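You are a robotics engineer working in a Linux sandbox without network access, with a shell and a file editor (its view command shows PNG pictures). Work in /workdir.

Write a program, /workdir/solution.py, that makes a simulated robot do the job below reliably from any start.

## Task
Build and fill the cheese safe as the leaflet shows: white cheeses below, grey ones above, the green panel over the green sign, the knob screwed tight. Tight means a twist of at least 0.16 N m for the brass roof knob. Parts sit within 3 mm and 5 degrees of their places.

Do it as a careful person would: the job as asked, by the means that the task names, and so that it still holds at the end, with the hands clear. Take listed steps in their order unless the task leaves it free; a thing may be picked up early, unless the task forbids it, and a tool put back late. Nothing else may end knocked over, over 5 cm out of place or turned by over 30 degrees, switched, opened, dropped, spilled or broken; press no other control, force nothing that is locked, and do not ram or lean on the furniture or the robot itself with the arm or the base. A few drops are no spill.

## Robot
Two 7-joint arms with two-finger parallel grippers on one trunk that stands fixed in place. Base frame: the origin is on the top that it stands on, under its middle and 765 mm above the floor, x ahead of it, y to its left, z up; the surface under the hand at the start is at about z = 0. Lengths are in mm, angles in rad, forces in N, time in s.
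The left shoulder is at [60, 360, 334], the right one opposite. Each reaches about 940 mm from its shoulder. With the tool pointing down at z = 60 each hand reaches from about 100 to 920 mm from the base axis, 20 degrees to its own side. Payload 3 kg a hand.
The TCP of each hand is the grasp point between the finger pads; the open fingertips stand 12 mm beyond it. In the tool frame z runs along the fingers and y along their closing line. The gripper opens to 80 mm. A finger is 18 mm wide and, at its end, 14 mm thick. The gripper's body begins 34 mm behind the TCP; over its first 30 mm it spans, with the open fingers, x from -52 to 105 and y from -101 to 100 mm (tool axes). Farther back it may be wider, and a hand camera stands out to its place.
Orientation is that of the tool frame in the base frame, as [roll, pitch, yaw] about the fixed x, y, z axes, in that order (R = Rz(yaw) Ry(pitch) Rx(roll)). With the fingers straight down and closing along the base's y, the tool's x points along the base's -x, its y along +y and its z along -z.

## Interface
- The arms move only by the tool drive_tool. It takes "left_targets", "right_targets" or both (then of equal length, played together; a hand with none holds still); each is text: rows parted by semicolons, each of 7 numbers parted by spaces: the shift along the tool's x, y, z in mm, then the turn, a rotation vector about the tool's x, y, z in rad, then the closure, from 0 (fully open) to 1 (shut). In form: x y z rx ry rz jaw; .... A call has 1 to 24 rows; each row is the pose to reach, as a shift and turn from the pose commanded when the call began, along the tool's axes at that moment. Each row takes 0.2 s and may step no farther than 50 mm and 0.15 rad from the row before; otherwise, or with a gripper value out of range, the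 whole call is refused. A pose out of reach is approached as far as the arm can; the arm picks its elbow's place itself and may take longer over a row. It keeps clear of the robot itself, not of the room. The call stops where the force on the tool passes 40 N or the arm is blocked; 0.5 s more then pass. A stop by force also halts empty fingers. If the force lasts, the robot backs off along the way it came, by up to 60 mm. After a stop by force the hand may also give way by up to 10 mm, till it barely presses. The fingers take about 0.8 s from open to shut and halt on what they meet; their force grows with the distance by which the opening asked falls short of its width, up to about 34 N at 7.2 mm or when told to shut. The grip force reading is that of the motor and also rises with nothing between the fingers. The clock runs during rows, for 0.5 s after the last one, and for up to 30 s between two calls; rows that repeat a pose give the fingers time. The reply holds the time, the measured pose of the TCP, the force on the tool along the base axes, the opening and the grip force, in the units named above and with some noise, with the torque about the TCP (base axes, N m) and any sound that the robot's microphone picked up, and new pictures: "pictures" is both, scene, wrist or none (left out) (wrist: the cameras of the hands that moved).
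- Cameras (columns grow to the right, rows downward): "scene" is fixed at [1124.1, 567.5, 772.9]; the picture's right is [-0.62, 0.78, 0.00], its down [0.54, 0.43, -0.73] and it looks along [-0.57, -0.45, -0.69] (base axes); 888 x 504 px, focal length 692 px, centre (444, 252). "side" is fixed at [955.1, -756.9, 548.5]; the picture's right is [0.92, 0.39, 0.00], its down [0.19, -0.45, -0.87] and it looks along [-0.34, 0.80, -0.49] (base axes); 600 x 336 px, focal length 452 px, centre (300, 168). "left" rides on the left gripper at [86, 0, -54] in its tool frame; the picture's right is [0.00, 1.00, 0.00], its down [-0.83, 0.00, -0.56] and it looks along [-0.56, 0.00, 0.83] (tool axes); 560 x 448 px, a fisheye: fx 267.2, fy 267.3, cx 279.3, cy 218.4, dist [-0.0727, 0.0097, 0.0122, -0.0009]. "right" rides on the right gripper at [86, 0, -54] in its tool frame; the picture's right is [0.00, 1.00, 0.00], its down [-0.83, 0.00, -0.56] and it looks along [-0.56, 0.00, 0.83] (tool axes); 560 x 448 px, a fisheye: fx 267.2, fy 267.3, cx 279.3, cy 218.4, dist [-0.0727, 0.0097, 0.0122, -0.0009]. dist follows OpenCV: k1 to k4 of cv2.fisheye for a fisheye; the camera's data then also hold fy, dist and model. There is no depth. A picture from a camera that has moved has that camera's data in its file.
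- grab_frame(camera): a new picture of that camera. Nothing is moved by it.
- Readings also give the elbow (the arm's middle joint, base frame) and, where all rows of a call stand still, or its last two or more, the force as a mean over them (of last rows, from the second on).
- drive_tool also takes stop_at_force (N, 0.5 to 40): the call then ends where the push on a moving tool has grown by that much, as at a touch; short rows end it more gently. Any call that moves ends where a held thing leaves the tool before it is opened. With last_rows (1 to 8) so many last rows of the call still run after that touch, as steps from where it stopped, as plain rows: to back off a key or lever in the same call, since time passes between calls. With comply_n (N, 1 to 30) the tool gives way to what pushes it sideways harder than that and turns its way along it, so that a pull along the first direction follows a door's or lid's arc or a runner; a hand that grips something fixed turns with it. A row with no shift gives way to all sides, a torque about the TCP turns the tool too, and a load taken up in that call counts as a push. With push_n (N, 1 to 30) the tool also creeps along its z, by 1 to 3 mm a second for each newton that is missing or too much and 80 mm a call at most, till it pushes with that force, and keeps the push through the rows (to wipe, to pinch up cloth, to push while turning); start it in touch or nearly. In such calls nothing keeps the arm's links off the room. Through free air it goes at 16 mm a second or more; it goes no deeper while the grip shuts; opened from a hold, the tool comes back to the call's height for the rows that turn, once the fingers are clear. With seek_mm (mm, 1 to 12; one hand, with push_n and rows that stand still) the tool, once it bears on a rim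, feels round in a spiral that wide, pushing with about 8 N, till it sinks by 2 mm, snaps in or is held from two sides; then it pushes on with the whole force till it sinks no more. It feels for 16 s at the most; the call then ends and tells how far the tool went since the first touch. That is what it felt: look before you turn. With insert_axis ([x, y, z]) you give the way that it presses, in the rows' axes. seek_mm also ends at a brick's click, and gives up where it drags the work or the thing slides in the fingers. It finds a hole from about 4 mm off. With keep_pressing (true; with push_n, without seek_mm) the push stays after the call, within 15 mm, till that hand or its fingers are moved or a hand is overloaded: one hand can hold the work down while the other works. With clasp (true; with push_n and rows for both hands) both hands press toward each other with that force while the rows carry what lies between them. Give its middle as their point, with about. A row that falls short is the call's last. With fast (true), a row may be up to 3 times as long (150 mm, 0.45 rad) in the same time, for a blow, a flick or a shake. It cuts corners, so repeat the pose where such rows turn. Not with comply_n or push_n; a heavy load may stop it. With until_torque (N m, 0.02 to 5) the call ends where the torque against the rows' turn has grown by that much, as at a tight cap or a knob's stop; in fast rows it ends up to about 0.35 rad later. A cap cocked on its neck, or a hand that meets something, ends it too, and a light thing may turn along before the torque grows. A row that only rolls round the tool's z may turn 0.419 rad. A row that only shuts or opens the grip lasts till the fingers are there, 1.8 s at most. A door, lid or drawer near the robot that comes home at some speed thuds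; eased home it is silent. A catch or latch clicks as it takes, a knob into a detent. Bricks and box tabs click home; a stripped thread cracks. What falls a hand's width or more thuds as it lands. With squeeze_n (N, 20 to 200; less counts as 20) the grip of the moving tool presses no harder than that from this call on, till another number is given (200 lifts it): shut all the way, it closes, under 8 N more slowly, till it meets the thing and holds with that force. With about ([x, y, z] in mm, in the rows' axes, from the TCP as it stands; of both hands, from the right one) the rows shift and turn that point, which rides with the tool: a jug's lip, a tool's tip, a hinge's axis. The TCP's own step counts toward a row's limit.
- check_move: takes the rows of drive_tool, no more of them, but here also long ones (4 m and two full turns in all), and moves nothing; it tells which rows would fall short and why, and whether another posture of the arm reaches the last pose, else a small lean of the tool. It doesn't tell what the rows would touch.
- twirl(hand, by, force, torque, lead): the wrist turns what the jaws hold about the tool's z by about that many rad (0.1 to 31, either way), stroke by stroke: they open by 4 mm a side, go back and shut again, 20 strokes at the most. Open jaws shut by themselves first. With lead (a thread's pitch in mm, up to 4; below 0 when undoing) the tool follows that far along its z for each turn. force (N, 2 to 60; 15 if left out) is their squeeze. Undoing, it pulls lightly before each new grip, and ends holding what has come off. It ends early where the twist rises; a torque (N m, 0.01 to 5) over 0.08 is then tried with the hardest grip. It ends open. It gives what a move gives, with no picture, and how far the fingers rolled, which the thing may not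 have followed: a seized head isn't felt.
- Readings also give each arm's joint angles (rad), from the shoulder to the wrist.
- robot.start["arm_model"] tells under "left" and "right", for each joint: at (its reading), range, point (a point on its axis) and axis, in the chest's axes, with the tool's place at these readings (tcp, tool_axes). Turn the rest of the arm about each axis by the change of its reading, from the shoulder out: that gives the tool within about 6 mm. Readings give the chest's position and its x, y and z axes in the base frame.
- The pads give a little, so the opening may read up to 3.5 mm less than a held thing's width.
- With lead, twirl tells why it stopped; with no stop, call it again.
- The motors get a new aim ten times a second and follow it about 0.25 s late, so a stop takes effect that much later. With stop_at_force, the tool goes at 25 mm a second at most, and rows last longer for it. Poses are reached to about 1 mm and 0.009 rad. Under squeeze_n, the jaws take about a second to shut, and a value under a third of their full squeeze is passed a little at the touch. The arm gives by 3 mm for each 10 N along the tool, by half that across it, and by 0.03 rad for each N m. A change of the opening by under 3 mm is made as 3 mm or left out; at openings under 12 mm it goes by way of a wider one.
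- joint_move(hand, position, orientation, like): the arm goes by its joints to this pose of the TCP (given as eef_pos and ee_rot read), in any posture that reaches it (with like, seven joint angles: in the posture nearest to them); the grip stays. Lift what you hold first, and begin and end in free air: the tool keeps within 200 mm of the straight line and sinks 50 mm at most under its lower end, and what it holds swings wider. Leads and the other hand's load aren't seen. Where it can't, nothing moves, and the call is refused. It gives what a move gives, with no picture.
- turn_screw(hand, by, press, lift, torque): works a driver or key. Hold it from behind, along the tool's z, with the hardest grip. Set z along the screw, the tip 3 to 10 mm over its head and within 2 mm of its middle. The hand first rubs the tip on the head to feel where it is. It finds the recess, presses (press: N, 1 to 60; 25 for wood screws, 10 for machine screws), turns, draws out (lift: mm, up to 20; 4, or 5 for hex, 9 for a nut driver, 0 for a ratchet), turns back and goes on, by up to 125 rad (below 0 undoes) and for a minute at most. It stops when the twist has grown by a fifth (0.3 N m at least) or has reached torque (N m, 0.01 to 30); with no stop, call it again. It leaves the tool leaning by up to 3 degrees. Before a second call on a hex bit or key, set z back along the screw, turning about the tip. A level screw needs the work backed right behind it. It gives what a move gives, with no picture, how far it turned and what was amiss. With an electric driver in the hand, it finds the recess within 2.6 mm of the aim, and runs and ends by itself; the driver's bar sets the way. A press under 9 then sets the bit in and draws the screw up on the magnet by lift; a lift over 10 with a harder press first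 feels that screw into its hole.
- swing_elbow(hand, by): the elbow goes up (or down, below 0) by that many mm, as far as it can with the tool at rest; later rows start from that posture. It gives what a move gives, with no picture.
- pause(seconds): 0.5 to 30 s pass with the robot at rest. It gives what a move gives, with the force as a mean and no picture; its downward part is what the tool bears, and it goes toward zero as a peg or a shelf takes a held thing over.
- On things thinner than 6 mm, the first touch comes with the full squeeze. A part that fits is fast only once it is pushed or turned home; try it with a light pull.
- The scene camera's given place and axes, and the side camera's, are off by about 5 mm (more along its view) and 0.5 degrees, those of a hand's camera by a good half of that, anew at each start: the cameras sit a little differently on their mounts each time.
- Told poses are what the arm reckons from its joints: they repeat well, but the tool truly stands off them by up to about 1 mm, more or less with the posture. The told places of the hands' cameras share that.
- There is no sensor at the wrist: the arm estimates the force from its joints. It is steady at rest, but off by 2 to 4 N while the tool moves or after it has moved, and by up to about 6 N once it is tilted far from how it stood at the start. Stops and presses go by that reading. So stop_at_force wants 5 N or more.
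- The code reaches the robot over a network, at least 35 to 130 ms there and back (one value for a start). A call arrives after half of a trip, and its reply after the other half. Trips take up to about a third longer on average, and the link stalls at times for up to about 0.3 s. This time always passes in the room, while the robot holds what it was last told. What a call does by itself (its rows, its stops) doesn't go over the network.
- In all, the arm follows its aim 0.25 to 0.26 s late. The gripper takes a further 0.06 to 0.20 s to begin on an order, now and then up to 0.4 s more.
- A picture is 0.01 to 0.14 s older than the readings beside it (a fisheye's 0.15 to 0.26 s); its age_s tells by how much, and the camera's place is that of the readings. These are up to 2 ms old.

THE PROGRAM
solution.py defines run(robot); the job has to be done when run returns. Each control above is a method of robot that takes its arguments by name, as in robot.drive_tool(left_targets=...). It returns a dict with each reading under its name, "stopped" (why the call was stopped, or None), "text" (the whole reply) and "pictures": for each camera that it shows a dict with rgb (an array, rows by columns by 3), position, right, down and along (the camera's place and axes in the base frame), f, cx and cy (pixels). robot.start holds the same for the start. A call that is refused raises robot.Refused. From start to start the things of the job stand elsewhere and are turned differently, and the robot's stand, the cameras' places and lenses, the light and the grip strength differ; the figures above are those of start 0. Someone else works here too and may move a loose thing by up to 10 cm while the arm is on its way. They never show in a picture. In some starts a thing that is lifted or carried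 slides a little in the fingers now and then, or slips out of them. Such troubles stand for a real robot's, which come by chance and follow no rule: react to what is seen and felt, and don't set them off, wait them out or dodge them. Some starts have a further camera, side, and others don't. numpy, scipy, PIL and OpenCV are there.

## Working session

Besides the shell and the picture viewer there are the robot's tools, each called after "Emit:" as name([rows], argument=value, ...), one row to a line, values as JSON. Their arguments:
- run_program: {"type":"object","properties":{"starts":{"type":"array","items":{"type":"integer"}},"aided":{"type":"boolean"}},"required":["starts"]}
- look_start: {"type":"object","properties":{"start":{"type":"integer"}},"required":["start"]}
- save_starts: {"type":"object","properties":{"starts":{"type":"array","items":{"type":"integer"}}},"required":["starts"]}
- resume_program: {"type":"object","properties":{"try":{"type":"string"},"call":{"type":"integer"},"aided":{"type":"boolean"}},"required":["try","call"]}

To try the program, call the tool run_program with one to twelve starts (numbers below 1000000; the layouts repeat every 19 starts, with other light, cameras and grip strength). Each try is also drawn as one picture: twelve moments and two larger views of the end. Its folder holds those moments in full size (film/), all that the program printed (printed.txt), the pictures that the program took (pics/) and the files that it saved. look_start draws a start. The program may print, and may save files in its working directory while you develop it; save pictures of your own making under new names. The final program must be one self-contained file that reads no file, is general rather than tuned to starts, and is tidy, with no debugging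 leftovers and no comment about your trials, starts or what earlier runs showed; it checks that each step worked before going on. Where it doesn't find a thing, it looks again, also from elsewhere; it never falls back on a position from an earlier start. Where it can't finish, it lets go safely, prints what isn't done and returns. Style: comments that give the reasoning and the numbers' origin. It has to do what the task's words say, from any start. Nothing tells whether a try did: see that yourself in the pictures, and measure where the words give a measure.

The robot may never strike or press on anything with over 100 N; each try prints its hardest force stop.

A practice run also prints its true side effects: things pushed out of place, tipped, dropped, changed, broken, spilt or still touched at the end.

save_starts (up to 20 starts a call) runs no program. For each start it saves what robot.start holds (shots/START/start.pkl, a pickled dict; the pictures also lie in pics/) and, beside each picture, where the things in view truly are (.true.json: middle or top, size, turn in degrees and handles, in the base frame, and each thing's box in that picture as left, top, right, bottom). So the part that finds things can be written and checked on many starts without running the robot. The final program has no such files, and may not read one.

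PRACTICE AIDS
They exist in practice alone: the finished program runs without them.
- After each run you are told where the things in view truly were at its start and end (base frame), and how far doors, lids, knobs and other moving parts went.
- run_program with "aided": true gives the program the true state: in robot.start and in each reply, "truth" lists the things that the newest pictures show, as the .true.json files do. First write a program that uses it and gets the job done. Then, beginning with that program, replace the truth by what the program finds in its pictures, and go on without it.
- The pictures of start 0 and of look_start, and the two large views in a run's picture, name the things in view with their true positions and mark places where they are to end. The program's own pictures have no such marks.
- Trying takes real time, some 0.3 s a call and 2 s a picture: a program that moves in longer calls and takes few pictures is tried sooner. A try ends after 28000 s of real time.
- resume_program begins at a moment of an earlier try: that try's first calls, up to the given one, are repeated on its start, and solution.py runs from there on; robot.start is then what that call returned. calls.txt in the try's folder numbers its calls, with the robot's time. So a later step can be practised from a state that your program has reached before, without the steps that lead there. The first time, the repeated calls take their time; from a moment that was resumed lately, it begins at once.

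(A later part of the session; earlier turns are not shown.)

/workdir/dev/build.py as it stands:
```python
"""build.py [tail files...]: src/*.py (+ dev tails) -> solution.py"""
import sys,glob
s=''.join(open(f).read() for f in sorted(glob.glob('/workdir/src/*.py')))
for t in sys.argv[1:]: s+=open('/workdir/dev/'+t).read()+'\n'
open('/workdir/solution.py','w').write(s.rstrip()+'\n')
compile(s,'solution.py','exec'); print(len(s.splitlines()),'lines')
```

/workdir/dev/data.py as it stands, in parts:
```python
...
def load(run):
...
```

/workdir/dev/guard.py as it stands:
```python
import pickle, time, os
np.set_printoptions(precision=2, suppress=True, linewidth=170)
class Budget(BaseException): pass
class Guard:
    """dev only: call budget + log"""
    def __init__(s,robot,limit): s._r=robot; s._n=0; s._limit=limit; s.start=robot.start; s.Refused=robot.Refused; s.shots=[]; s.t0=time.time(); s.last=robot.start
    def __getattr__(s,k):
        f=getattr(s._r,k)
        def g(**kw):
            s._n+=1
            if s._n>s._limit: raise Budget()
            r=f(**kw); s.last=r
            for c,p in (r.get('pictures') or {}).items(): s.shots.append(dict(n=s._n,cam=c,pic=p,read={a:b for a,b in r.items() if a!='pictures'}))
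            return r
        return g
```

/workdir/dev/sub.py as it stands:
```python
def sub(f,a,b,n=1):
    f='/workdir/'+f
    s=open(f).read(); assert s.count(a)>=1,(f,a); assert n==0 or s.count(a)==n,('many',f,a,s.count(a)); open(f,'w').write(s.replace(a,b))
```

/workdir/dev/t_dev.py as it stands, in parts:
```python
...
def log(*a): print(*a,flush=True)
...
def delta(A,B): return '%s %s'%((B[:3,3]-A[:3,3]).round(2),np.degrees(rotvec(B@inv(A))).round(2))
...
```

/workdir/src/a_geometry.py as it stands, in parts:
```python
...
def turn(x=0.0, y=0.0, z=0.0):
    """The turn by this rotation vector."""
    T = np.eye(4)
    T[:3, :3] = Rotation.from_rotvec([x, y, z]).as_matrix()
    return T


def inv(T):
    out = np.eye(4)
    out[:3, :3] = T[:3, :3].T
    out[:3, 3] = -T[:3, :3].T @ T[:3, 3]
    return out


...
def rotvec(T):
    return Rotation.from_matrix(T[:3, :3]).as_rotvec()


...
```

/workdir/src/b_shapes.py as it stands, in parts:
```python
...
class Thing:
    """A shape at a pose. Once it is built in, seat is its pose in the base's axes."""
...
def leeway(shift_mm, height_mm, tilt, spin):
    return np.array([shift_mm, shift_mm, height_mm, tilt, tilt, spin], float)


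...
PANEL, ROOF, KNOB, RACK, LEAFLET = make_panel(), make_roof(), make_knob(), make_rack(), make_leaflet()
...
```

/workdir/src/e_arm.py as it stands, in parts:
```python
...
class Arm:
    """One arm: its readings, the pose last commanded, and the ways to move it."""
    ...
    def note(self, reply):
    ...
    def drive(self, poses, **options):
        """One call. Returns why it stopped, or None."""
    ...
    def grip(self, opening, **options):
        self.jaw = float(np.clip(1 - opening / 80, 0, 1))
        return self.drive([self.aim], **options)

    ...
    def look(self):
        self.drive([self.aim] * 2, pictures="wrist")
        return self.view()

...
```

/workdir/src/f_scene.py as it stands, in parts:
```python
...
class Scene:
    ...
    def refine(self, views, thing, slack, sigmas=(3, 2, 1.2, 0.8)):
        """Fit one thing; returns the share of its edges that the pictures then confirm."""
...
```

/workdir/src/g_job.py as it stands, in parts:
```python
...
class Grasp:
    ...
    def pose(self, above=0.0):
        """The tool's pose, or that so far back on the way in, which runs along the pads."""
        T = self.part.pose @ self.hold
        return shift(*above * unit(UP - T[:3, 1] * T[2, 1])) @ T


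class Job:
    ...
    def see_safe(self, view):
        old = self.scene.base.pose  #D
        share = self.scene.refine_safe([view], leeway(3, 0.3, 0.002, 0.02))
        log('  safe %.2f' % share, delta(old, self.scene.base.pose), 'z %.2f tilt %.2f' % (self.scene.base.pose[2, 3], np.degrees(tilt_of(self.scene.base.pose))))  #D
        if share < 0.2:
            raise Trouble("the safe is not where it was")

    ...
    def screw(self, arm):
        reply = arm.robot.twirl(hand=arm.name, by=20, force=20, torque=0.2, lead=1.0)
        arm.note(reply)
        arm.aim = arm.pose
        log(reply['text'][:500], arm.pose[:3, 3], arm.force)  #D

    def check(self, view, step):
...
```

View /workdir/runs/018_start24/film.png

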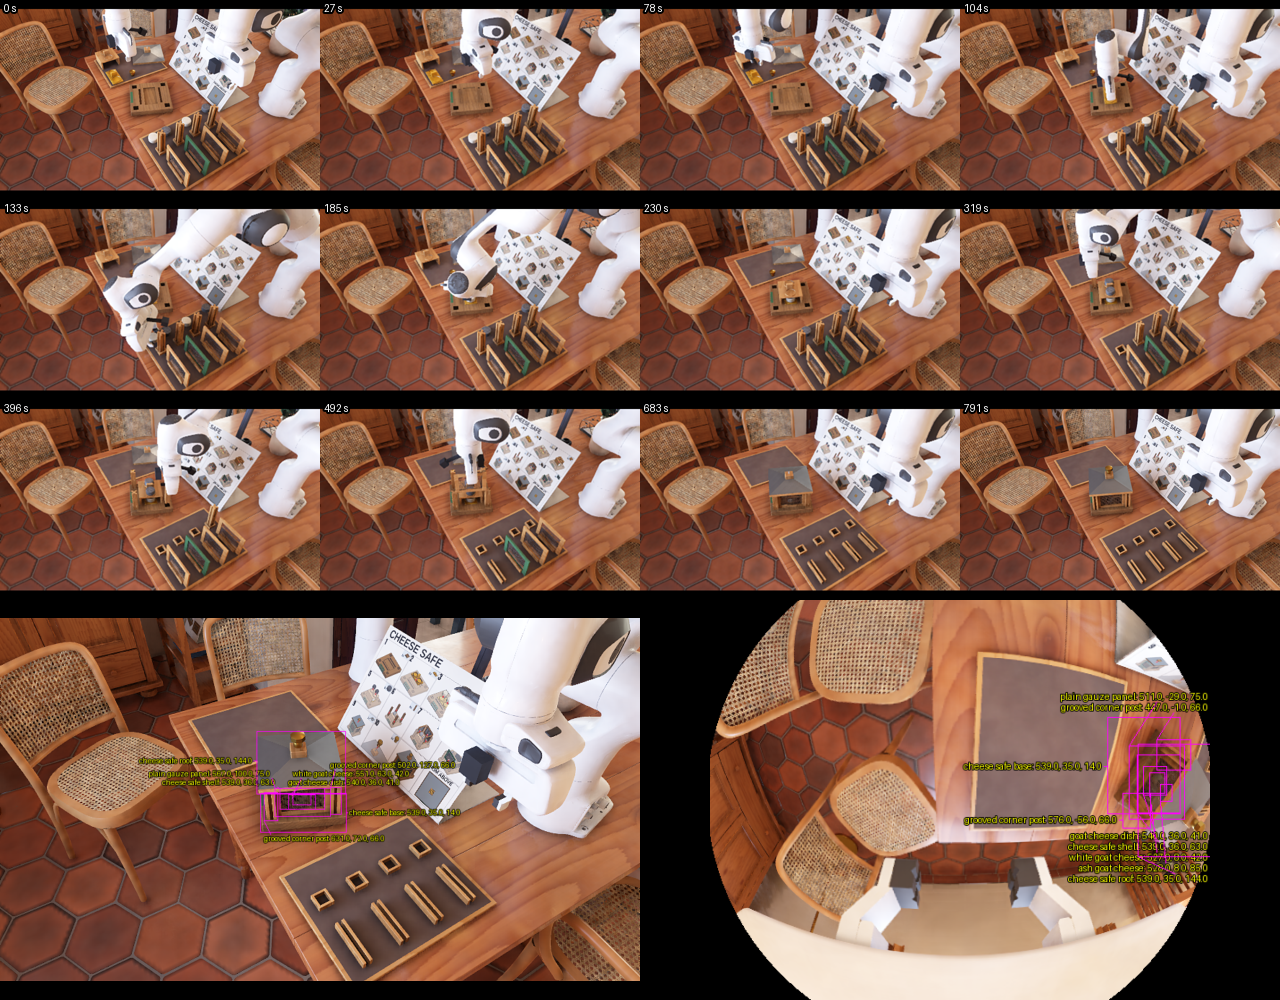

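```bash
cd /workdir; ls runs/018_start24 runs/018_start24/film; tail -12 runs/018_start24/calls.txt | cut -c1-400; cat dev/off.py; head -120 runs/018_start24/printed.txt | cut -c1-200 | grep -v "^    to\|stop:" | tail -85
```

```text
runs/018_start24:
calls.txt
film
film.png
pics
printed.txt
shots.pkl
solution.py

runs/018_start24/film:
00_0s.png
01_27s.png
02_78s.png
03_104s.png
04_133s.png
05_185s.png
06_230s.png
07_319s.png
08_396s.png
09_492s.png
10_683s.png
11_791s.png
344 708.0 s drive_tool
345 709.9 s drive_tool
346 711.9 s drive_tool
347 713.9 s drive_tool
348 715.8 s drive_tool
349 717.6 s drive_tool
350 718.9 s drive_tool
351 783.2 s twirl
352 784.2 s drive_tool
353 786.4 s drive_tool
354 790.2 s drive_tool
355 791.3 s swing_elbow
exec(open('/workdir/dev/data.py').read())
_show=show
exec(open('/workdir/dev/guard.py').read()); exec(open('/workdir/dev/t_dev.py').read())
def job_at(run,call=None):
    D=pickle.load(open(f'/workdir/runs/{run}/shots.pkl','rb'))
    class R: start=D['start']
    job=Job(R); restore(job,D['states'][call if call else max(D['states'])]); 
    for a in job.arms: a.pose=a.aim
    return job,D
def layout(n):
    """a Job with the true things of layout n"""
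    st=pickle.load(open(f'/workdir/shots/{n}/start.pkl','rb'))
    class R: start=st
    job=Job(R); T={}
    for f in glob.glob(f'/workdir/shots/{n}/pics/*.true.json'):
        for t in json.load(open(f))['things']: T[(t['name'],tuple(t['centre']))]=t
    for (name,c),t in T.items():
        k=name.split()[-1]; sh=SHAPES[k]; th=Thing(sh,shift(*c)@turn(z=rad(t['yaw']))@shift(z=-t['size'][2]/2))
        if k=='cheese': th.name='white cheese' if 'white' in name else 'grey cheese'
        if k=='panel': th.name='green panel' if 'green' in name else 'plain panel'
        job.scene.things.append(th)
    sc=job.scene; sc.base=sc.parts(BASE)[0]
    P=sc.parts(POST); m=np.mean([p.pose[:3,3] for p in P],0)
    rack=Thing(RACK,shift(m[0],m[1],0)@turn(z=yaw_of(sc.parts(PANEL)[0].pose)-np.pi/2)); sc.things.append(rack)
    L=pickle.load(open('/workdir/tmp/leaf.pkl','rb')); l,k=L.get(n,(shift(355,55),L[4][1]))
    sc.things+=[Thing(LEAFLET,l),Thing(KNOB,k)]
    return job
_C={}
def shot(run,n):
    """view n of a run (with the mounts of that time) and the things as they were believed before it was used"""
    if run not in _C: _C[run]=load(run)
    V,_,D=_C[run]; s=[s for s in D['shots'] if s['n']==n][0]
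    return [v for v in V if v.n==n][0],things_of(s['state'])
def crop(v,box,scale=4):
    x0,y0,x1,y1=box; return cv2.resize(v.rgb[y0:y1,x0:x1,::-1].astype(np.uint8),None,fx=scale,fy=scale,interpolation=cv2.INTER_CUBIC)
def measure(groups,build,par,freepar,sig=(2.5,1.5,1,.8,.8),parsd=3):
    """groups: list of (views, pose, leeway, other things). Joint fit of dims and poses."""
    par=dict(par); th=[Thing(build(par),g[1].copy()) for g in groups]; m=len(freepar)
    n=m+6*len(th); stiff=1/np.concatenate([np.full(m,parsd*1.)]+[g[2] for g in groups])**2; moved=np.zeros(n)
    for sigma in sig:
      for it in range(3):
        sh=build(par); N=np.diag(stiff); b=-stiff*moved; alt=[]
        for k in freepar:
            for e in (1e-3,-1e-3):
                s2=build({**par,k:par[k]+e})
                if len(s2.points)==len(sh.points): break
            alt.append((s2,e))
        for gi,(t,g) in enumerate(zip(th,groups)):
            t.shape=sh
            for v in g[0]:
                tr=Trace(v,t,[t]+list(g[3]),np.ceil(2.5*sigma+2))
                if not len(tr.local): continue
                way,tot,P,uv=tr.pull(sigma); G=tr.gradient(P,uv)
                eye=carry(inv(t.pose),v.eye); allp=sh.edges_from(eye)[0]
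                idx=np.argmin(np.linalg.norm(tr.local[:,None]-allp[None],axis=2),1); J=np.zeros((len(way),n))
                for k,(s2,e) in enumerate(alt):
                    a2=s2.edges_from(eye)[0]
                    if len(a2)==len(allp): J[:,k]=(((a2-allp)[idx]/e)@t.pose[:3,:3].T*G).sum(1)
                o=m+6*gi; R=t.pose[:3,:3]; J[:,o:o+6]=np.c_[G@R,np.cross(P-t.pose[:3,3],G)@R]
                w=tr.weight*tot/(tot+.15)/max(sigma,1)**2
                N+=J.T@(J*w[:,None]); b+=J.T@(way*w)
        s=np.linalg.solve(N,b); moved+=s
        for k,nm in enumerate(freepar): par[nm]+=s[k]
        for gi,t in enumerate(th): q=s[m+6*gi:m+6*gi+6]; t.pose=t.pose@shift(*q[:3])@turn(*q[3:])
    sd=np.sqrt(np.diag(np.linalg.inv(N)))[:m]
    print({k:'%.2f+-%.2f'%(par[k],e) for k,e in zip(freepar,sd)})
    for t,g in zip(th,groups): t.shape=build(par); print('   ',show(t.pose),'%.2f'%support(g[0],t,[t]+list(g[3]))[0])
    return par,th
def flat(T,z): return shift(T[0,3],T[1,3],z)@turn(z=yaw_of(T))
def fk(start,name,q):
    m=start['arm_model'][name]; M=np.eye(4); P=[]; A=[]
    for p,a,d in zip(m['point'],m['axis'],np.array(q)-m['at']):
        P.append(carry(M,p)+[0,0,334]); A.append(M[:3,:3]@a); M=M@shift(*p)@turn(*unit(a)*d)@shift(*-np.array(p))
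    return np.array(P),np.array(A)
def swivel(sh,e,w):
    n=unit(w-sh); up=unit(UP-n*n[2]); d=unit((e-sh)-n*((e-sh)@n)); return np.degrees(np.arctan2(np.cross(up,d)@n,up@d))
   grey cheese [580.  243.5   8. ] yaw -0.0 tilt 0.0 1.17
   grey cheese [358.7 224.3   8. ] yaw -0.0 tilt 0.0 1.15
=== step 0 dish call 31 t 60 real 60
plan dish ('right', '[ 624.3 -197.6    8. ] yaw 88.6 tilt 0.0', 'hand', '[ 624.3 -197.6   36.5] yaw -1.4 tilt 0.0', 'roll 0.30', 'open', 28) cost 0.4
  look1 0.57 [ 0.22 -0.08 -0.01] [0.   0.   0.09]
  look2 0.57 [-0.09 -0.01 -0.01] [0.   0.   0.15] [ 624.5 -197.7    8. ] yaw 88.9 tilt 0.0
  grip 12.0 [ 0.1 -0.6  1.9] off [-0.97  0.31 -0.58] [ 0.21 -0.    0.02] elbow [288.1, -255.1, 542.9] j7 0.12
  held 0.58 [0.69 0.2  0.  ] [ 0.2  -1.54  0.44] free [ 1.02 -0.18 -0.88] [-0.01 -0.89  0.07]
  safe 0.76 [-0.36  0.1  -0.3 ] [-0.01 -0.02  0.03] z -0.29 tilt 0.02
  held 0.55 [-1.67  0.54 -0.02] [-0.16 -0.03 -0.36] free [-1.52  0.34 -1.38] [ 0.17  1.59 -0.57]
  safe 0.72 [-0.01 -0.31  0.06] [-0.01 -0.1   0.02] z -0.23 tilt 0.12
  settled [-0.11 -0.12  6.87] [-0.08 -0.02 -0.13]
  safe 0.75 [-0.13  0.21  0.3 ] [-0.01  0.08 -0.05] z 0.07 tilt 0.05
  check 0.69 [ 0.76 -0.04 -0.73] [ 0.03 -0.44 -0.08]
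=== step 1 white cheese call 51 t 112 real 107
plan white cheese ('left', '[639.7 244.1   8. ] yaw -0.0 tilt 0.0', 'hand', '[639.7 244.1  30.5] yaw -45.0 tilt 30.0', 'roll 0.36', 'open', 56) cost 6.0
      elbow 0.33 -> 0.05 in 1.4 s [0.3 0.4 0.9] [0. 0. 0.] aim [2.3 0.6 3. ] [-0.38  0.51  0.21] None [-0.1 -0.5 -0.1  2.6 -0.1  1.  -0.1]
  look1 0.91 [ 0.56  0.69 -0.  ] [-0.  0.  0.]
  look2 0.94 [-0.03  0.07 -0.  ] [-0.  0.  0.] [640.3 244.9   8. ] yaw -0.0 tilt 0.0
  grip 38.6 [-2.   0.1 -1.2] off [ 0.25 -0.48 -0.6 ] [0.26 0.01 0.13] elbow [347.0, 312.2, 483.1] j7 -0.27
      elbow 0.26 -> 0.16 in 1.1 s [-0.1  0.2 -0.4] [-0.    0.    0.11] aim [-0.75  0.21 -1.  ] [-0.11  0.22  0.01] None [ 0.5  0.6  0.3  1.8 -0.6  1.2 -0.6]
  held 0.78 [ 0.05 -0.01 -0.  ] [-0.25  0.06  0.  ] free [ 0.04 -0.18 -0.22] [-0.83 -0.17  0.  ]
  safe 0.80 [ 0.98 -0.08  0.12] [ 0.01  0.23 -0.03] z 0.19 tilt 0.19
  settled [-0.4   0.36  6.06] [0.22 0.17 0.04]
  safe 0.80 [ 0.09 -0.01 -0.19] [ 0.01 -0.05 -0.01] z -0.01 tilt 0.14
  check 0.90 [-0.05  0.08 -0.24] [ 0.15 -0.29 -0.  ]
=== step 2 white cheese call 70 t 150 real 144
plan white cheese ('left', '[480.  243.8   8. ] yaw 0.0 tilt 0.0', 'hand', '[480.  243.8  30.5] yaw -105.0 tilt 45.0', 'roll 0.43', 'open', 56) cost 6.8
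  look1 0.92 [-0.11 -0.11 -0.  ] [-0.  0.  0.]
  look2 0.93 [ 0.12 -0.1  -0.  ] [-0. -0.  0.] [480.  243.6   8. ] yaw 0.0 tilt 0.0
  grip 38.6 [-1.4 -0.3 -3. ] off [ 0.22 -0.   -0.5 ] [-0.12  0.1  -0.16] elbow [258.1, 264.8, 575.9] j7 -0.38
  held 0.75 [-0.36  0.14 -0.  ] [-0.32  0.41  0.  ] free [-0.37  0.19 -0.57] [-0.57  0.77  0.  ]
  safe 0.76 [-0.3   0.26  0.22] [-0.04 -0.04 -0.  ] z 0.22 tilt 0.12
  settled [-0.59 -0.33  6.13] [ 0.05 -0.04  0.11]
  safe 0.75 [-0.11 -0.2  -0.28] [ 0.05 -0.04 -0.07] z -0.06 tilt 0.07
  check 0.91 [-0.18 -0.29 -0.56] [-0.41 -0.46  0.  ]
=== step 3 shelf call 87 t 185 real 181
plan shelf ('right', '[ 603.5 -337.1    8. ] yaw 88.9 tilt 0.0', 'hand', '[ 603.5 -337.1   79.5] yaw -1.1 tilt 0.0', 'roll 0.06', 'open', 28) cost 0.3
  look1 0.63 [ 0.04 -0.15 -0.  ] [ 0.   -0.    0.04]
  look2 0.67 [-0.04  0.01 -0.01] [ 0.   -0.   -0.01] [ 603.5 -337.3    8. ] yaw 88.9 tilt 0.0
  grip 12.0 [0.8 0.1 1.8] off [0.14 0.09 1.21] [-0.09  0.17  0.08] elbow [264.0, -351.0, 589.0] j7 0.06
  held 0.66 [ 0.12  0.04 -0.  ] [ 0.06 -0.3   0.15] free [ 0.11  0.08 -0.23] [ 0.15 -0.19  0.17]
  safe 0.72 [-0.92  0.12  0.12] [ 0.02 -0.06  0.18] z 0.06 tilt 0.01
  held 0.70 [ 0.17 -0.08 -0.  ] [-0.1  -0.23 -0.04] free [ 0.16 -0.1  -0.1 ] [-0.1  -0.16 -0.03]
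  safe 0.63 [0.04 0.01 0.01] [-0.02  0.01 -0.05] z 0.07 tilt 0.01
  settled [ 0.55 -0.05  7.33] [0.01 0.31 0.17]
  safe 0.69 [ 0.51 -0.21 -0.25] [-0.07  0.09  0.02] z -0.19 tilt 0.13
  check 0.67 [ 0.45  0.05 -0.3 ] [ 0.1  -0.31  0.04]
=== step 4 grey cheese call 108 t 225 real 222
plan grey cheese ('left', '[358.7 224.3   8. ] yaw -0.0 tilt 0.0', 'hand', '[358.7 224.3  30.5] yaw -45.0 tilt 30.0', 'roll 0.11', 'open', 56) cost 5.3
  look1 0.74 [ 0.08 -0.18 -0.  ] [-0. -0.  0.]
  look2 0.74 [ 0.07  0.13 -0.  ] [-0. -0.  0.] [358.8 224.2   8. ] yaw -0.0 tilt 0.0
  grip 38.6 [-0.8 -0.5 -0.1] off [-0.22 -0.13 -0.1 ] [0.1  0.5  0.27] elbow [230.9, 297.3, 604.9] j7 -0.04
  held 0.72 [-0.01  0.03 -0.01] [-0.47  0.03  0.  ] free [-0.08 -0.44 -1.02] [-0.97 -0.27  0.  ]
  safe 0.79 [0.61 0.19 0.25] [ 0.   -0.06  0.02] z 0.07 tilt 0.08
  settled [ 0.15 -0.39  6.18] [-0.14  0.2  -0.03]
  safe 0.79 [-0.12 -0.19  0.01] [-0.03  0.04 -0.05] z 0.07 tilt 0.13
  check 0.81 [ 0.15 -0.47 -0.88] [ 0.05 -0.39  0.  ]
=== step 5 grey cheese call 126 t 263 real 257
plan grey cheese ('left', '[580.  243.5   8. ] yaw -0.0 tilt 0.0', 'hand', '[580.  243.5  29.5] yaw -105.0 tilt 15.0', 'roll 1.07', 'open', 56) cost 6.7
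  look1 0.70 [-0.37  1.61 -0.  ] [-0.  0.  0.]
  look2 0.54 [ 0.36 -0.97  0.  ] [-0.  0. -0.] [580.  244.1   8. ] yaw -0.0 tilt 0.0
  grip 38.4 [ 0.1 -1.9 -1.3] off [-0.71  0.41 -0.5 ] [ 0.11  0.35 -0.19] elbow [291.9, 330.0, 562.1] j7 -0.96
  held 0.77 [-0.46  0.57 -0.  ] [ 0.66 -0.13 -0.01] free [-0.88 -0.36 -0.97] [-1.5   0.97  0.01]
  safe 0.63 [-0.1   0.41  0.24] [ 0.11 -0.   -0.04] z 0.31 tilt 0.08
  settled [-0.11  0.06  6.  ] [0.12 0.56 0.19]
  safe 0.63 [ 0.34 -0.05 -0.17] [-0.09 -0.1   0.03] z 0.14 tilt 0.08
  check 0.73 [-0.26  0.04 -0.73] [ 0.21 -0.01 -0.  ]
=== step 6 post call 141 t 293 real 288
plan post ('left', '[639.3 305.    8. ] yaw 0.3 tilt 0.0', 'hand', '[639.3 305.  106. ] yaw 0.3 tilt 0.0', 'roll -0.10', 'open', 38) cost 0.3
  look1 0.86 [ 0.36  0.18 -0.  ] [ 0.   -0.   -0.12]
  look2 0.86 [ 0.06 -0.04  0.  ] [-0.   -0.    0.12] [639.7 305.2   8. ] yaw 0.3 tilt 0.0
  grip 22.1 [-2.  -1.1  0.2] off [-0.31  0.54 -0.2 ] [ 0.09  0.4  -0.09] elbow [270.8, 351.0, 583.9] j7 0.14
  held 0.86 [-0.05  0.78 -0.01] [-0.01  0.26  0.45] free [ 0.09  0.73 -0.36] [0.12 0.52 0.45]
  safe 0.72 [-0.11  0.14  0.02] [0.12 0.07 0.27] z 0.16 tilt 0.07
  held 0.85 [ 0.15  0.05 -0.01] [ 0.06 -0.02  0.15] free [ 0.29 -0.   -0.34] [0.17 0.21 0.14]
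  safe 0.64 [-0.05  0.14  0.18] [0.03 0.06 0.17] z 0.34 tilt 0.14
  settled [-0.6  -0.24 23.64] [0.04 0.28 0.17]
  safe 0.74 [ 0.26 -0.78  0.07] [-0.21 -0.05 -0.18] z 0.41 tilt 0.15
  check 0.80 [ 0.2  -0.34 -0.12] [-0.12  0.06  0.07]
=== step 7 post call 163 t 337 real 341
plan post ('left', '[559.3 304.1   8. ] yaw -0.5 tilt 0.0', 'hand', '[559.3 304.1 106. ] yaw -90.5 tilt 0.0', 'roll 1.47', 'open', 38) cost 0.3
  look1 0.75 [0.31 0.36 0.  ] [-0.    0.    1.03]
  look2 0.75 [ 0.03 -0.26  0.  ] [-0.    0.    0.07] [559.6 304.2   8. ] yaw 0.6 tilt 0.0
  grip 22.1 [-1.6 -1.3  0.4] off [-0.11  0.25  0.1 ] [ 0.4   0.09 -0.15] elbow [227.1, 369.0, 614.9] j7 -1.32
```

```bash
cd /workdir; cat > /tmp/e.py <<'EOF'
exec(open('dev/sub.py').read())
sub('src/g_job.py','''        reply = arm.robot.twirl(hand=arm.name, by=20, force=20, torque=0.2, lead=1.0)
        arm.note(reply)
        arm.aim = arm.pose
        log(reply['text'][:500], arm.pose[:3, 3], arm.force)  #D
''','''        for k in range(6):
            reply = arm.robot.twirl(hand=arm.name, by=12, force=20, torque=0.2, lead=1.0)
            arm.note(reply)
            arm.aim = arm.pose
            log({a: b for a, b in reply.items() if not a.startswith(('left', 'right', 'chest', 'text', 'pictures'))}, reply['text'][-700:], arm.pose[:3, 3], arm.force, arm.opening, reply[arm.name + '_wrist_torque'])  #D
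            view = arm.look()
            self.see_safe(view)
            seen = Thing(KNOB, arm.held.pose); self.scene.things.remove(arm.held)
            share = self.scene.refine([view], seen, leeway(3, 3, 0.05, 0.2)); self.scene.things.append(arm.held)
            log('knob', share, delta(self.scene.base.pose @ self.steps[-1].seat, seen.pose))
            if reply['stopped'] and k > 0 and getattr(self, 'once', 0): break
            if reply['stopped']: self.once = 1
''')
EOF
python /tmp/e.py; echo '{"steps":99,"resume":["018_start24",331]}' > tmp/cfg.json; python dev/build.py guard.py t_dev.py
```

```text
1489 lines
```

Emit:
resume_program(try="018_start24", call=331)

```text
start 24: the program ran to its end; ended at 915 s after 32 calls; force stops 0; side effects: none; picture: runs/019_start24/film.png
truly, at the start (base frame, mm): cheese safe base middle [539.0, 35.0, 14.0], turned 67.0 degrees; goat cheese dish middle [624.0, -198.0, 26.0], turned 89.0 degrees; cheese safe shelf middle [603.0, -337.0, 48.0], turned 89.0 degrees; white goat cheese middle [640.0, 245.0, 19.0], turned 90.0 degrees; white goat cheese middle [480.0, 244.0, 19.0], turned 90.0 degrees; ash goat cheese middle [580.0, 244.0, 19.0], turned -156.0 degrees; ash goat cheese middle [358.0, 224.0, 19.0], turned 65.0 degrees; grooved corner post middle [639.0, 305.0, 66.0], turned 90.0 degrees; grooved corner post middle [559.0, 304.0, 66.0], turned 90.0 degrees; grooved corner post middle [479.0, 304.0, 66.0], turned 90.0 degrees; grooved corner post middle [399.0, 303.0, 66.0], turned 90.0 degrees; plain gauze panel middle [398.0, 407.0, 55.0], turned 90.0 degrees; plain gauze panel middle [478.0, 408.0, 55.0], turned 90.0 degrees; plain gauze panel middle [638.0, 409.0, 55.0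], turned 90.0 degrees; green gauze panel middle [558.0, 408.0, 55.0], turned 90.0 degrees; cheese safe roof middle [378.0, -292.0, 36.0], turned -112.0 degrees
truly, at the end (base frame, mm): cheese safe base middle [539.0, 35.0, 14.0], turned 67.0 degrees; goat cheese dish middle [540.0, 36.0, 41.0], turned 67.0 degrees; cheese safe shelf middle [539.0, 36.0, 63.0], turned 67.0 degrees; white goat cheese middle [527.0, 8.0, 42.0], turned 37.0 degrees; white goat cheese middle [551.0, 63.0, 42.0], turned -113.0 degrees; ash goat cheese middle [551.0, 64.0, 85.0], turned -165.0 degrees; ash goat cheese middle [528.0, 8.0, 85.0], turned 12.0 degrees; grooved corner post middle [576.0, -57.0, 66.0], turned 66.0 degrees; grooved corner post middle [631.0, 72.0, 66.0], turned 67.0 degrees; grooved corner post middle [502.0, 128.0, 66.0], turned 67.0 degrees; grooved corner post middle [447.0, -1.0, 66.0], turned 67.0 degrees; plain gauze panel middle [511.0, -29.0, 75.0], turned -24.0 degrees; plain gauze panel middle [475.0, 64.0, 75.0], turned 66.0 degrees; plain gauze panel middle [567.0, 100.0, 75.0], turned -24.0 degrees; green gauze panel middle [603.0, 7.0, 75.0], turned 66.0 degrees; cheese safe roof middle [539.0, 35.0, 144.0], turned -114.0 degrees
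.0]
chest position: [0.0, -0.1, 334.0]
chest axes: [[1.0, 0.0, 0.0], [0.0, 1.0, 0.0], [0.0, 0.0, 1.0]]
fingers rolled: 12.008
strokes: 5 [538.9  34.9 181.8] [0.3 0.  0.8] 45.3 [-0.14, 0.01, 0.0]
  safe 0.77 [ 0.03 -0.68  0.06] [ 0.06 -0.01  0.04] z -0.46 tilt 0.18
knob 0.6831290684705296 [-1.39  0.47  3.37] [   1.13   -0.68 -126.23]
{'stopped': 'the twist at the wrist rose to the torque asked for', 'clock': 892.4, 'fingers rolled': 1.623, 'strokes': 3} 0.22, -0.19, 0.08]
left_opening: 45.8
left_finger_force: 0.0
left_joint angles: [-0.145, -0.499, -0.016, 2.655, -0.007, 0.986, -0.152]
left_elbow: [-18.0, 350.0, 651.0]
right_eef_pos: [538.5, 35.5, 182.2]
right_ee_rot: [3.141, -0.009, -1.166]
right_wrist_force: [0.8, -0.4, 1.4]
right_mean force: [0.75, -0.41, 1.44]
right_wrist_torque: [-0.13, 0.04, -0.1]
right_opening: 45.3
right_finger_force: 0.0
right_joint angles: [0.251, 0.44, 0.473, 1.927, -0.276, 0.838, -1.105]
right_elbow: [246.1, -274.0, 589.2]
chest position: [0.0, -0.1, 334.0]
chest axes: [[1.0, 0.0, 0.0], [0.0, 1.0, 0.0], [0.0, 0.0, 1.0]]
fingers rolled: 1.623
strokes: 3
stopped: the twist at the wrist rose to the torque asked for [538.5  35.5 182.2] [ 0.8 -0.4  1.4] 45.3 [-0.13, 0.04, -0.1]
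  safe 0.69 [-0.87  0.08 -0.18] [-0.    0.36  0.92] z -0.64 tilt 0.20
knob 0.516348413413684 [ 0.39 -0.82  2.13] [-0.09  0.01 -0.35]
{'stopped': 'the twist at the wrist rose to the torque asked for', 'clock': 905.6, 'fingers rolled': 0.035, 'strokes': 2} [0.21, -0.18, 0.09]
left_opening: 45.8
left_finger_force: 0.0
left_joint angles: [-0.145, -0.499, -0.016, 2.655, -0.007, 0.986, -0.152]
left_elbow: [-18.0, 350.0, 651.0]
right_eef_pos: [539.1, 34.9, 182.1]
right_ee_rot: [3.14, -0.009, -1.269]
right_wrist_force: [0.0, 0.1, 0.3]
right_mean force: [0.01, 0.11, 0.19]
right_wrist_torque: [-0.23, -0.06, -0.11]
right_opening: 45.5
right_finger_force: 0.0
right_joint angles: [0.265, 0.438, 0.456, 1.925, -0.264, 0.84, -1.011]
right_elbow: [244.8, -272.1, 588.9]
chest position: [0.0, -0.1, 334.0]
chest axes: [[1.0, 0.0, 0.0], [0.0, 1.0, 0.0], [0.0, 0.0, 1.0]]
fingers rolled: 0.035
strokes: 2
stopped: the twist at the wrist rose to the torque asked for [539.1  34.9 182.1] [0.  0.1 0.3] 45.5 [-0.23, -0.06, -0.11]
  safe 0.69 [0.45 0.66 0.07] [ 0.02 -0.03 -1.61] z -0.58 tilt 0.17
knob 0.5584017618433641 [ 0.26 -1.11  2.53] [ 0.29  0.38 -1.44]
  safe 0.74 [ 0.14 -0.49  0.41] [-0.22 -0.09  0.26] z -0.17 tilt 0.16
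  check 0.68 [0.44 0.08 0.48] [ 0.29 -0.66  0.05]
real 327
.
```

```bash
cd /workdir; grep -v "^left_\|^right_\|^chest" runs/019_start24/printed.txt | cut -c1-250; tail -22 runs/019_start24/calls.txt
```

```text
=== step 15 knob call 331 t 679 real 0
plan knob ('right', '[ 535.  -163.7    8. ] yaw 26.0 tilt 0.0', 'hand', '[ 535.  -163.7   31. ] yaw 71.0 tilt 0.0', 'roll -0.85', 'open', 45.7) cost 0.5
  look1 0.72 [ 0.11 -0.14  0.  ] [ 0.   0.  -3.4]
  look2 0.73 [0.16 0.1  0.  ] [ 0.    0.   -1.39] [ 535.2 -163.8    8. ] yaw 21.2 tilt 0.0
  grip 29.2 [ 0.4 -0.5  3.6] off [ 0.56 -0.15  0.6 ] [-0.07  0.13 -0.25] elbow [271.8, -293.1, 573.0] j7 -0.66
  held 0.63 [0.61 0.16 0.01] [-0.2   0.46 -0.02] free [ 0.01 -1.34  1.9 ] [ 0.82  0.16 -0.66]
  safe 0.82 [-0.72  0.08 -0.4 ] [ 0.08 -0.02  0.01] z -0.40 tilt 0.08
  held 0.58 [0.07 0.17 0.  ] [ 0.24 -0.    0.05] free [-0.5  -1.31  1.73] [ 1.03 -0.34 -0.15]
  safe 0.79 [-0.24  0.18  0.09] [0.1  0.02 0.02] z -0.32 tilt 0.18
  settled [-0.11  0.5  15.53] [ 0.05 -0.25 -0.23]
    to 10.0: h 10.2 False [-0.3 -0.2  2. ] [ 0.09  0.6  10.23] [ 
      stop: stopped in row 2 (right hand): the force on the tool changed by as much as was asked; the commanded pose now lies on the row's line, as far along as t short [1.56 0.86 3.26] [-0.05 -0.21 -0.23] F [-0.7  0.   3.4] T [-0.14, 0.0, -0.06] 
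    to 3.0: h 6.5 True [-0.7  0.   3.4] [0.57 1.05 6.53] [  0.
{'stopped': None, 'clock': 769.1, 'fingers rolled': 12.008, 'strokes': 6} 5, -0.8]
fingers rolled: 12.008
strokes: 6 [539.7  34.9 186.5] [0.9 0.  0.8] 45.3 [-0.1, 0.05, 0.02]
  safe 0.75 [-0.41 -0.23 -0.16] [-0.05  0.11 -0.63] z -0.48 tilt 0.16
knob 0.6341290517319308 [ 0.25 -0.93  6.59] [  0.43  -0.08 -11.  ]
{'stopped': None, 'clock': 813.4, 'fingers rolled': 12.008, 'strokes': 5} ]
fingers rolled: 12.008
strokes: 5 [539.1  35.2 184.4] [-1.  -0.9  1.1] 45.3 [-0.04, -0.14, 0.08]
  safe 0.77 [-0.49  0.03 -0.04] [-0.13 -0.26  0.05] z -0.53 tilt 0.16
knob 0.5718621596795852 [-0.6   0.48  4.48] [   0.68   -1.16 -158.61]
{'stopped': None, 'clock': 866.1, 'fingers rolled': 12.008, 'strokes': 5} , -0.8]
fingers rolled: 12.008
strokes: 5 [538.9  34.9 181.8] [0.3 0.  0.8] 45.3 [-0.14, 0.01, 0.0]
  safe 0.77 [ 0.03 -0.68  0.06] [ 0.06 -0.01  0.04] z -0.46 tilt 0.18
knob 0.6831290684705296 [-1.39  0.47  3.37] [   1.13   -0.68 -126.23]
{'stopped': 'the twist at the wrist rose to the torque asked for', 'clock': 892.4, 'fingers rolled': 1.623, 'strokes': 3} 0.22, -0.19, 0.08]
fingers rolled: 1.623
strokes: 3
stopped: the twist at the wrist rose to the torque asked for [538.5  35.5 182.2] [ 0.8 -0.4  1.4] 45.3 [-0.13, 0.04, -0.1]
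  safe 0.69 [-0.87  0.08 -0.18] [-0.    0.36  0.92] z -0.64 tilt 0.20
knob 0.516348413413684 [ 0.39 -0.82  2.13] [-0.09  0.01 -0.35]
{'stopped': 'the twist at the wrist rose to the torque asked for', 'clock': 905.6, 'fingers rolled': 0.035, 'strokes': 2} [0.21, -0.18, 0.09]
fingers rolled: 0.035
strokes: 2
stopped: the twist at the wrist rose to the torque asked for [539.1  34.9 182.1] [0.  0.1 0.3] 45.5 [-0.23, -0.06, -0.11]
  safe 0.69 [0.45 0.66 0.07] [ 0.02 -0.03 -1.61] z -0.58 tilt 0.17
knob 0.5584017618433641 [ 0.26 -1.11  2.53] [ 0.29  0.38 -1.44]
  safe 0.74 [ 0.14 -0.49  0.41] [-0.22 -0.09  0.26] z -0.17 tilt 0.16
  check 0.68 [0.44 0.08 0.48] [ 0.29 -0.66  0.05]
real 327
.

342 702.7 s drive_tool
343 704.8 s drive_tool
344 707.2 s drive_tool
345 709.1 s drive_tool
346 711.1 s drive_tool
347 713.1 s drive_tool
348 715.0 s drive_tool
349 716.8 s drive_tool
350 718.1 s drive_tool
351 769.1 s twirl
352 770.5 s drive_tool
353 813.4 s twirl
354 815.1 s drive_tool
355 866.1 s twirl
356 867.3 s drive_tool
357 892.4 s twirl
358 893.5 s drive_tool
359 905.6 s twirl
360 907.0 s drive_tool
361 908.5 s drive_tool
362 910.6 s drive_tool
363 915.1 s drive_tool
```

View /workdir/runs/019_start24/film.png

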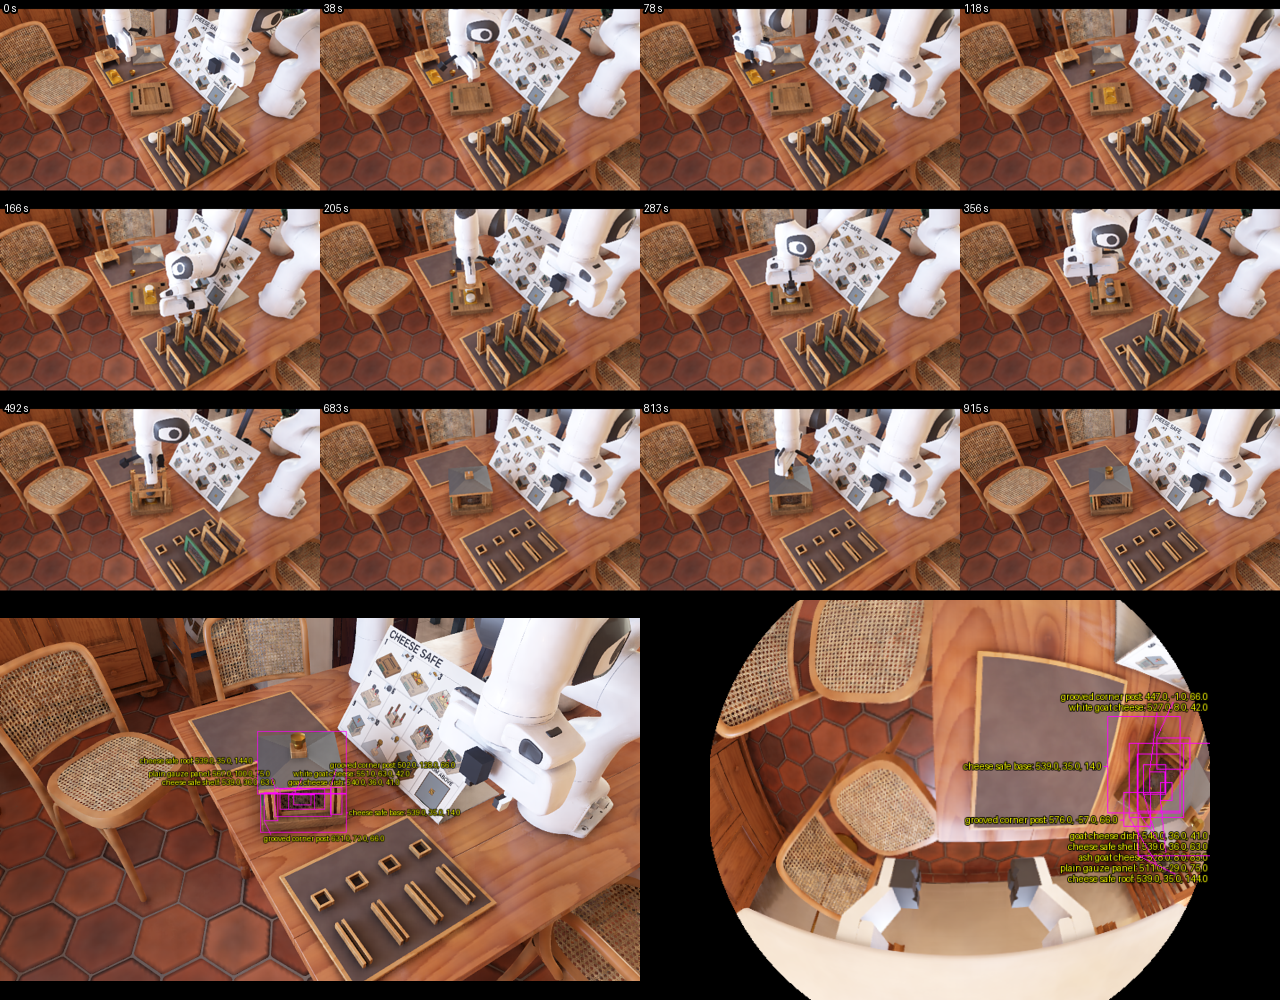

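```bash
cd /workdir; cat > dev/t_knob.py <<'EOF'
def log(*a): print(*a,flush=True)
def delta(A,B): return '%s %s'%((B[:3,3]-A[:3,3]).round(2),np.degrees(rotvec(B@inv(A))).round(2))
def run(robot):
    D=pickle.load(open('/workdir/runs/018_start24/shots.pkl','rb'))
    G=Guard(robot,200); G.start={**D['start'],**{k:v for k,v in robot.start.items() if k!='pictures'}}
    a=Arm(G,'right'); P0=a.pose
    def rd(tag):
        r=a.reply; log(tag,'ang %.3f'%rotvec(inv(P0)@a.pose)[2],'aim %.3f'%rotvec(inv(P0)@a.aim)[2],'T',r['right_wrist_torque'],'F',r['right_mean force'] if 'right_mean force' in r else a.force,'open',a.opening,r['stopped'],r.get('sound',''))
    for d in (-0.1,0.03,0.03,-0.03,-0.03,0.05,0.05):
        T=a.aim@turn(z=d); a.drive([T]*3); rd('free %.2f'%d)
    a.grip(0,squeeze_n=200); rd('grip')
    for k in range(16):
        T=a.aim@turn(z=0.012); a.drive([T]*2); a.aim=T; rd('turn')
        if abs(a.reply['right_wrist_torque'][2])>0.42: break
    a.grip(45); rd('open')
    for tq in (0.25,0.3,0.4,0.6,0.9):
        r=G.twirl(hand='right',by=0.6,force=20,torque=tq,lead=1.0); a.note(r)
        log(tq,{x:y for x,y in r.items() if not x.startswith(('left','right','chest','text','pictures'))}); rd('')
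        a.aim=a.pose; a.look()
        if not r['stopped']: break
EOF
python dev/build.py guard.py t_knob.py
```

```text
1466 lines
```

Emit:
resume_program(try="019_start24", call=358)

```text
start 24: the program ran to its end; ended at 963 s after 26 calls; force stops 0; side effects: none; picture: runs/020_start24/film.png
truly, at the start (base frame, mm): cheese safe base middle [539.0, 35.0, 14.0], turned 67.0 degrees; goat cheese dish middle [624.0, -198.0, 26.0], turned 89.0 degrees; cheese safe shelf middle [603.0, -337.0, 48.0], turned 89.0 degrees; white goat cheese middle [640.0, 245.0, 19.0], turned 90.0 degrees; white goat cheese middle [480.0, 244.0, 19.0], turned 90.0 degrees; ash goat cheese middle [580.0, 244.0, 19.0], turned -156.0 degrees; ash goat cheese middle [358.0, 224.0, 19.0], turned 65.0 degrees; grooved corner post middle [639.0, 305.0, 66.0], turned 90.0 degrees; grooved corner post middle [559.0, 304.0, 66.0], turned 90.0 degrees; grooved corner post middle [479.0, 304.0, 66.0], turned 90.0 degrees; grooved corner post middle [399.0, 303.0, 66.0], turned 90.0 degrees; plain gauze panel middle [398.0, 407.0, 55.0], turned 90.0 degrees; plain gauze panel middle [478.0, 408.0, 55.0], turned 90.0 degrees; plain gauze panel middle [638.0, 409.0, 55.0], turned 90.0 degrees; green gauze panel middle [558.0, 408.0, 55.0], turned 90.0 degrees; cheese safe roof middle [378.0, -292.0, 36.0], turned -112.0 degrees
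truly, at the end (base frame, mm): cheese safe base middle [539.0, 35.0, 14.0], turned 67.0 degrees; goat cheese dish middle [540.0, 36.0, 41.0], turned 67.0 degrees; cheese safe shelf middle [539.0, 36.0, 63.0], turned 67.0 degrees; white goat cheese middle [551.0, 63.0, 42.0], turned -113.0 degrees; grooved corner post middle [576.0, -57.0, 66.0], turned 67.0 degrees; grooved corner post middle [631.0, 72.0, 66.0], turned 67.0 degrees; grooved corner post middle [502.0, 127.0, 66.0], turned 66.0 degrees; grooved corner post middle [447.0, -1.0, 66.0], turned 66.0 degrees; plain gauze panel middle [511.0, -29.0, 75.0], turned -24.0 degrees; plain gauze panel middle [475.0, 64.0, 75.0], turned 66.0 degrees; plain gauze panel middle [567.0, 99.0, 75.0], turned -23.0 degrees; green gauze panel middle [603.0, 7.0, 75.0], turned 67.0 degrees; cheese safe roof middle [539.0, 35.0, 144.0], turned -114.0 degrees; brass roof knob middle [539.0, 35.0, 175.0], turned 89.0 degrees; right cheese safe parts board middle [519.0, 344.0, 12.0], turned 90.0 degrees; cheese safe leaflet middle [218.0, 52.0, 133.0], turned 90.0 degrees
 -0.03 ang -0.061 aim -0.070 T [-0.08, -0.09, -0.12] F [0.36, -0.61, 2.09] open 29.7 None 
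free -0.03 ang -0.089 aim -0.100 T [-0.04, -0.03, -0.3] F [0.23, -0.62, 1.72] open 29.7 None 
      stop: stopped in row 3 (right hand): the held thing left the tool; the commanded pose is now the measured one short [ 0.8 -0.4  0. ] [-0.02  0.04 -0.06] F [ 0.6 -0.8  1.1] T [-0.05, -0.03, -0.13] 
free 0.05 ang -0.049 aim -0.049 T [-0.05, -0.03, -0.13] F [0.62, -0.8, 1.09] open 29.2 stopped in row 3 (right hand): the held thing left the tool; the commanded pose is now the measured one 
free 0.05 ang 0.000 aim 0.001 T [-0.09, 0.01, 0.0] F [0.62, -0.76, 2.03] open 29.0 None 
grip ang 0.000 aim 0.001 T [-0.07, 0.01, -0.01] F [0.54, -0.67, 2.16] open 29.0 None 
turn ang 0.008 aim 0.013 T [-0.11, 0.03, 0.03] F [ 0.9 -0.7  1.6] open 29.0 None 
turn ang 0.021 aim 0.025 T [-0.1, 0.04, 0.07] F [ 1.  -0.8  1.5] open 29.0 None 
turn ang 0.029 aim 0.037 T [-0.1, 0.01, 0.16] F [ 0.7 -0.9  1.5] open 29.0 None 
turn ang 0.040 aim 0.049 T [-0.08, 0.01, 0.15] F [ 0.8 -1.1  1.6] open 29.0 None 
turn ang 0.050 aim 0.061 T [-0.05, 0.0, 0.15] F [ 0.7 -1.4  1.2] open 29.0 None 
turn ang 0.063 aim 0.073 T [-0.02, 0.0, 0.21] F [ 0.7 -1.6  0.7] open 29.0 None 
turn ang 0.073 aim 0.085 T [0.0, -0.04, 0.31] F [ 0.4 -1.5  0.7] open 29.0 None 
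turn ang 0.082 aim 0.097 T [-0.02, -0.02, 0.38] F [-1.4 -0.6  0.7] open 29.0 None 
turn ang 0.092 aim 0.109 T [0.01, -0.01, 0.48] F [ 0.  -1.7  0.4] open 29.0 None 
open ang 0.110 aim 0.109 T [0.03, 0.0, -0.08] F [0.45, -1.5, 0.41] open 45.1 None 
0.25 {'stopped': 'the twist at the wrist rose to the torque asked for', 'clock': 925.4, 'fingers rolled': 0.035, 'strokes': 2}
 ang 0.183 aim 0.109 T [-0.16, -0.07, 0.0] F [-0.7, 1.28, 0.78] open 46.5 the twist at the wrist rose to the torque asked for 
0.3 {'stopped': 'the twist at the wrist rose to the torque asked for', 'clock': 938.7, 'fingers rolled': 0.035, 'strokes': 2}
 ang 0.333 aim 0.183 T [-0.07, -0.14, -0.01] F [-0.58, -1.03, 1.87] open 47.1 the twist at the wrist rose to the torque asked for 
0.4 {'stopped': 'the twist at the wrist rose to the torque asked for', 'clock': 953.9, 'fingers rolled': 0.401, 'strokes': 2}
 ang 0.942 aim 0.333 T [-0.21, -0.15, -0.04] F [-0.83, -0.32, 1.65] open 48.1 the twist at the wrist rose to the torque asked for 
0.6 {'stopped': None, 'clock': 962.1, 'fingers rolled': 0.593, 'strokes': 1}
 ang 1.543 aim 0.942 T [0.13, -0.14, -0.03] F [-0.53, -2.22, 0.45] open 46.7 None
```

```bash
cd /workdir; head -8 runs/020_start24/printed.txt | cut -c1-250; ls runs/020_start24/pics | tail
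```

```text
free -0.10 ang -0.096 aim -0.100 T [-0.06, 0.0, -0.01] F [0.24, -0.32, 1.67] open 30.1 None 
free 0.03 ang -0.070 aim -0.070 T [-0.07, 0.02, 0.0] F [0.69, -0.55, 1.89] open 29.9 None 
free 0.03 ang -0.038 aim -0.040 T [-0.03, -0.02, -0.02] F [0.33, -0.89, 1.84] open 29.7 None 
free -0.03 ang -0.061 aim -0.070 T [-0.08, -0.09, -0.12] F [0.36, -0.61, 2.09] open 29.7 None 
free -0.03 ang -0.089 aim -0.100 T [-0.04, -0.03, -0.3] F [0.23, -0.62, 1.72] open 29.7 None 
      stop: stopped in row 3 (right hand): the held thing left the tool; the commanded pose is now the measured one short [ 0.8 -0.4  0. ] [-0.02  0.04 -0.06] F [ 0.6 -0.8  1.1] T [-0.05, -0.03, -0.13] 
free 0.05 ang -0.049 aim -0.049 T [-0.05, -0.03, -0.13] F [0.62, -0.8, 1.09] open 29.2 stopped in row 3 (right hand): the held thing left the tool; the commanded pose is now the measured one 
free 0.05 ang 0.000 aim 0.001 T [-0.09, 0.01, 0.0] F [0.62, -0.76, 2.03] open 29.0 None 
412_right.json
412_right.png
433_right.json
433_right.png
435_right.json
435_right.png
437_right.json
437_right.png
440_right.json
440_right.png
```

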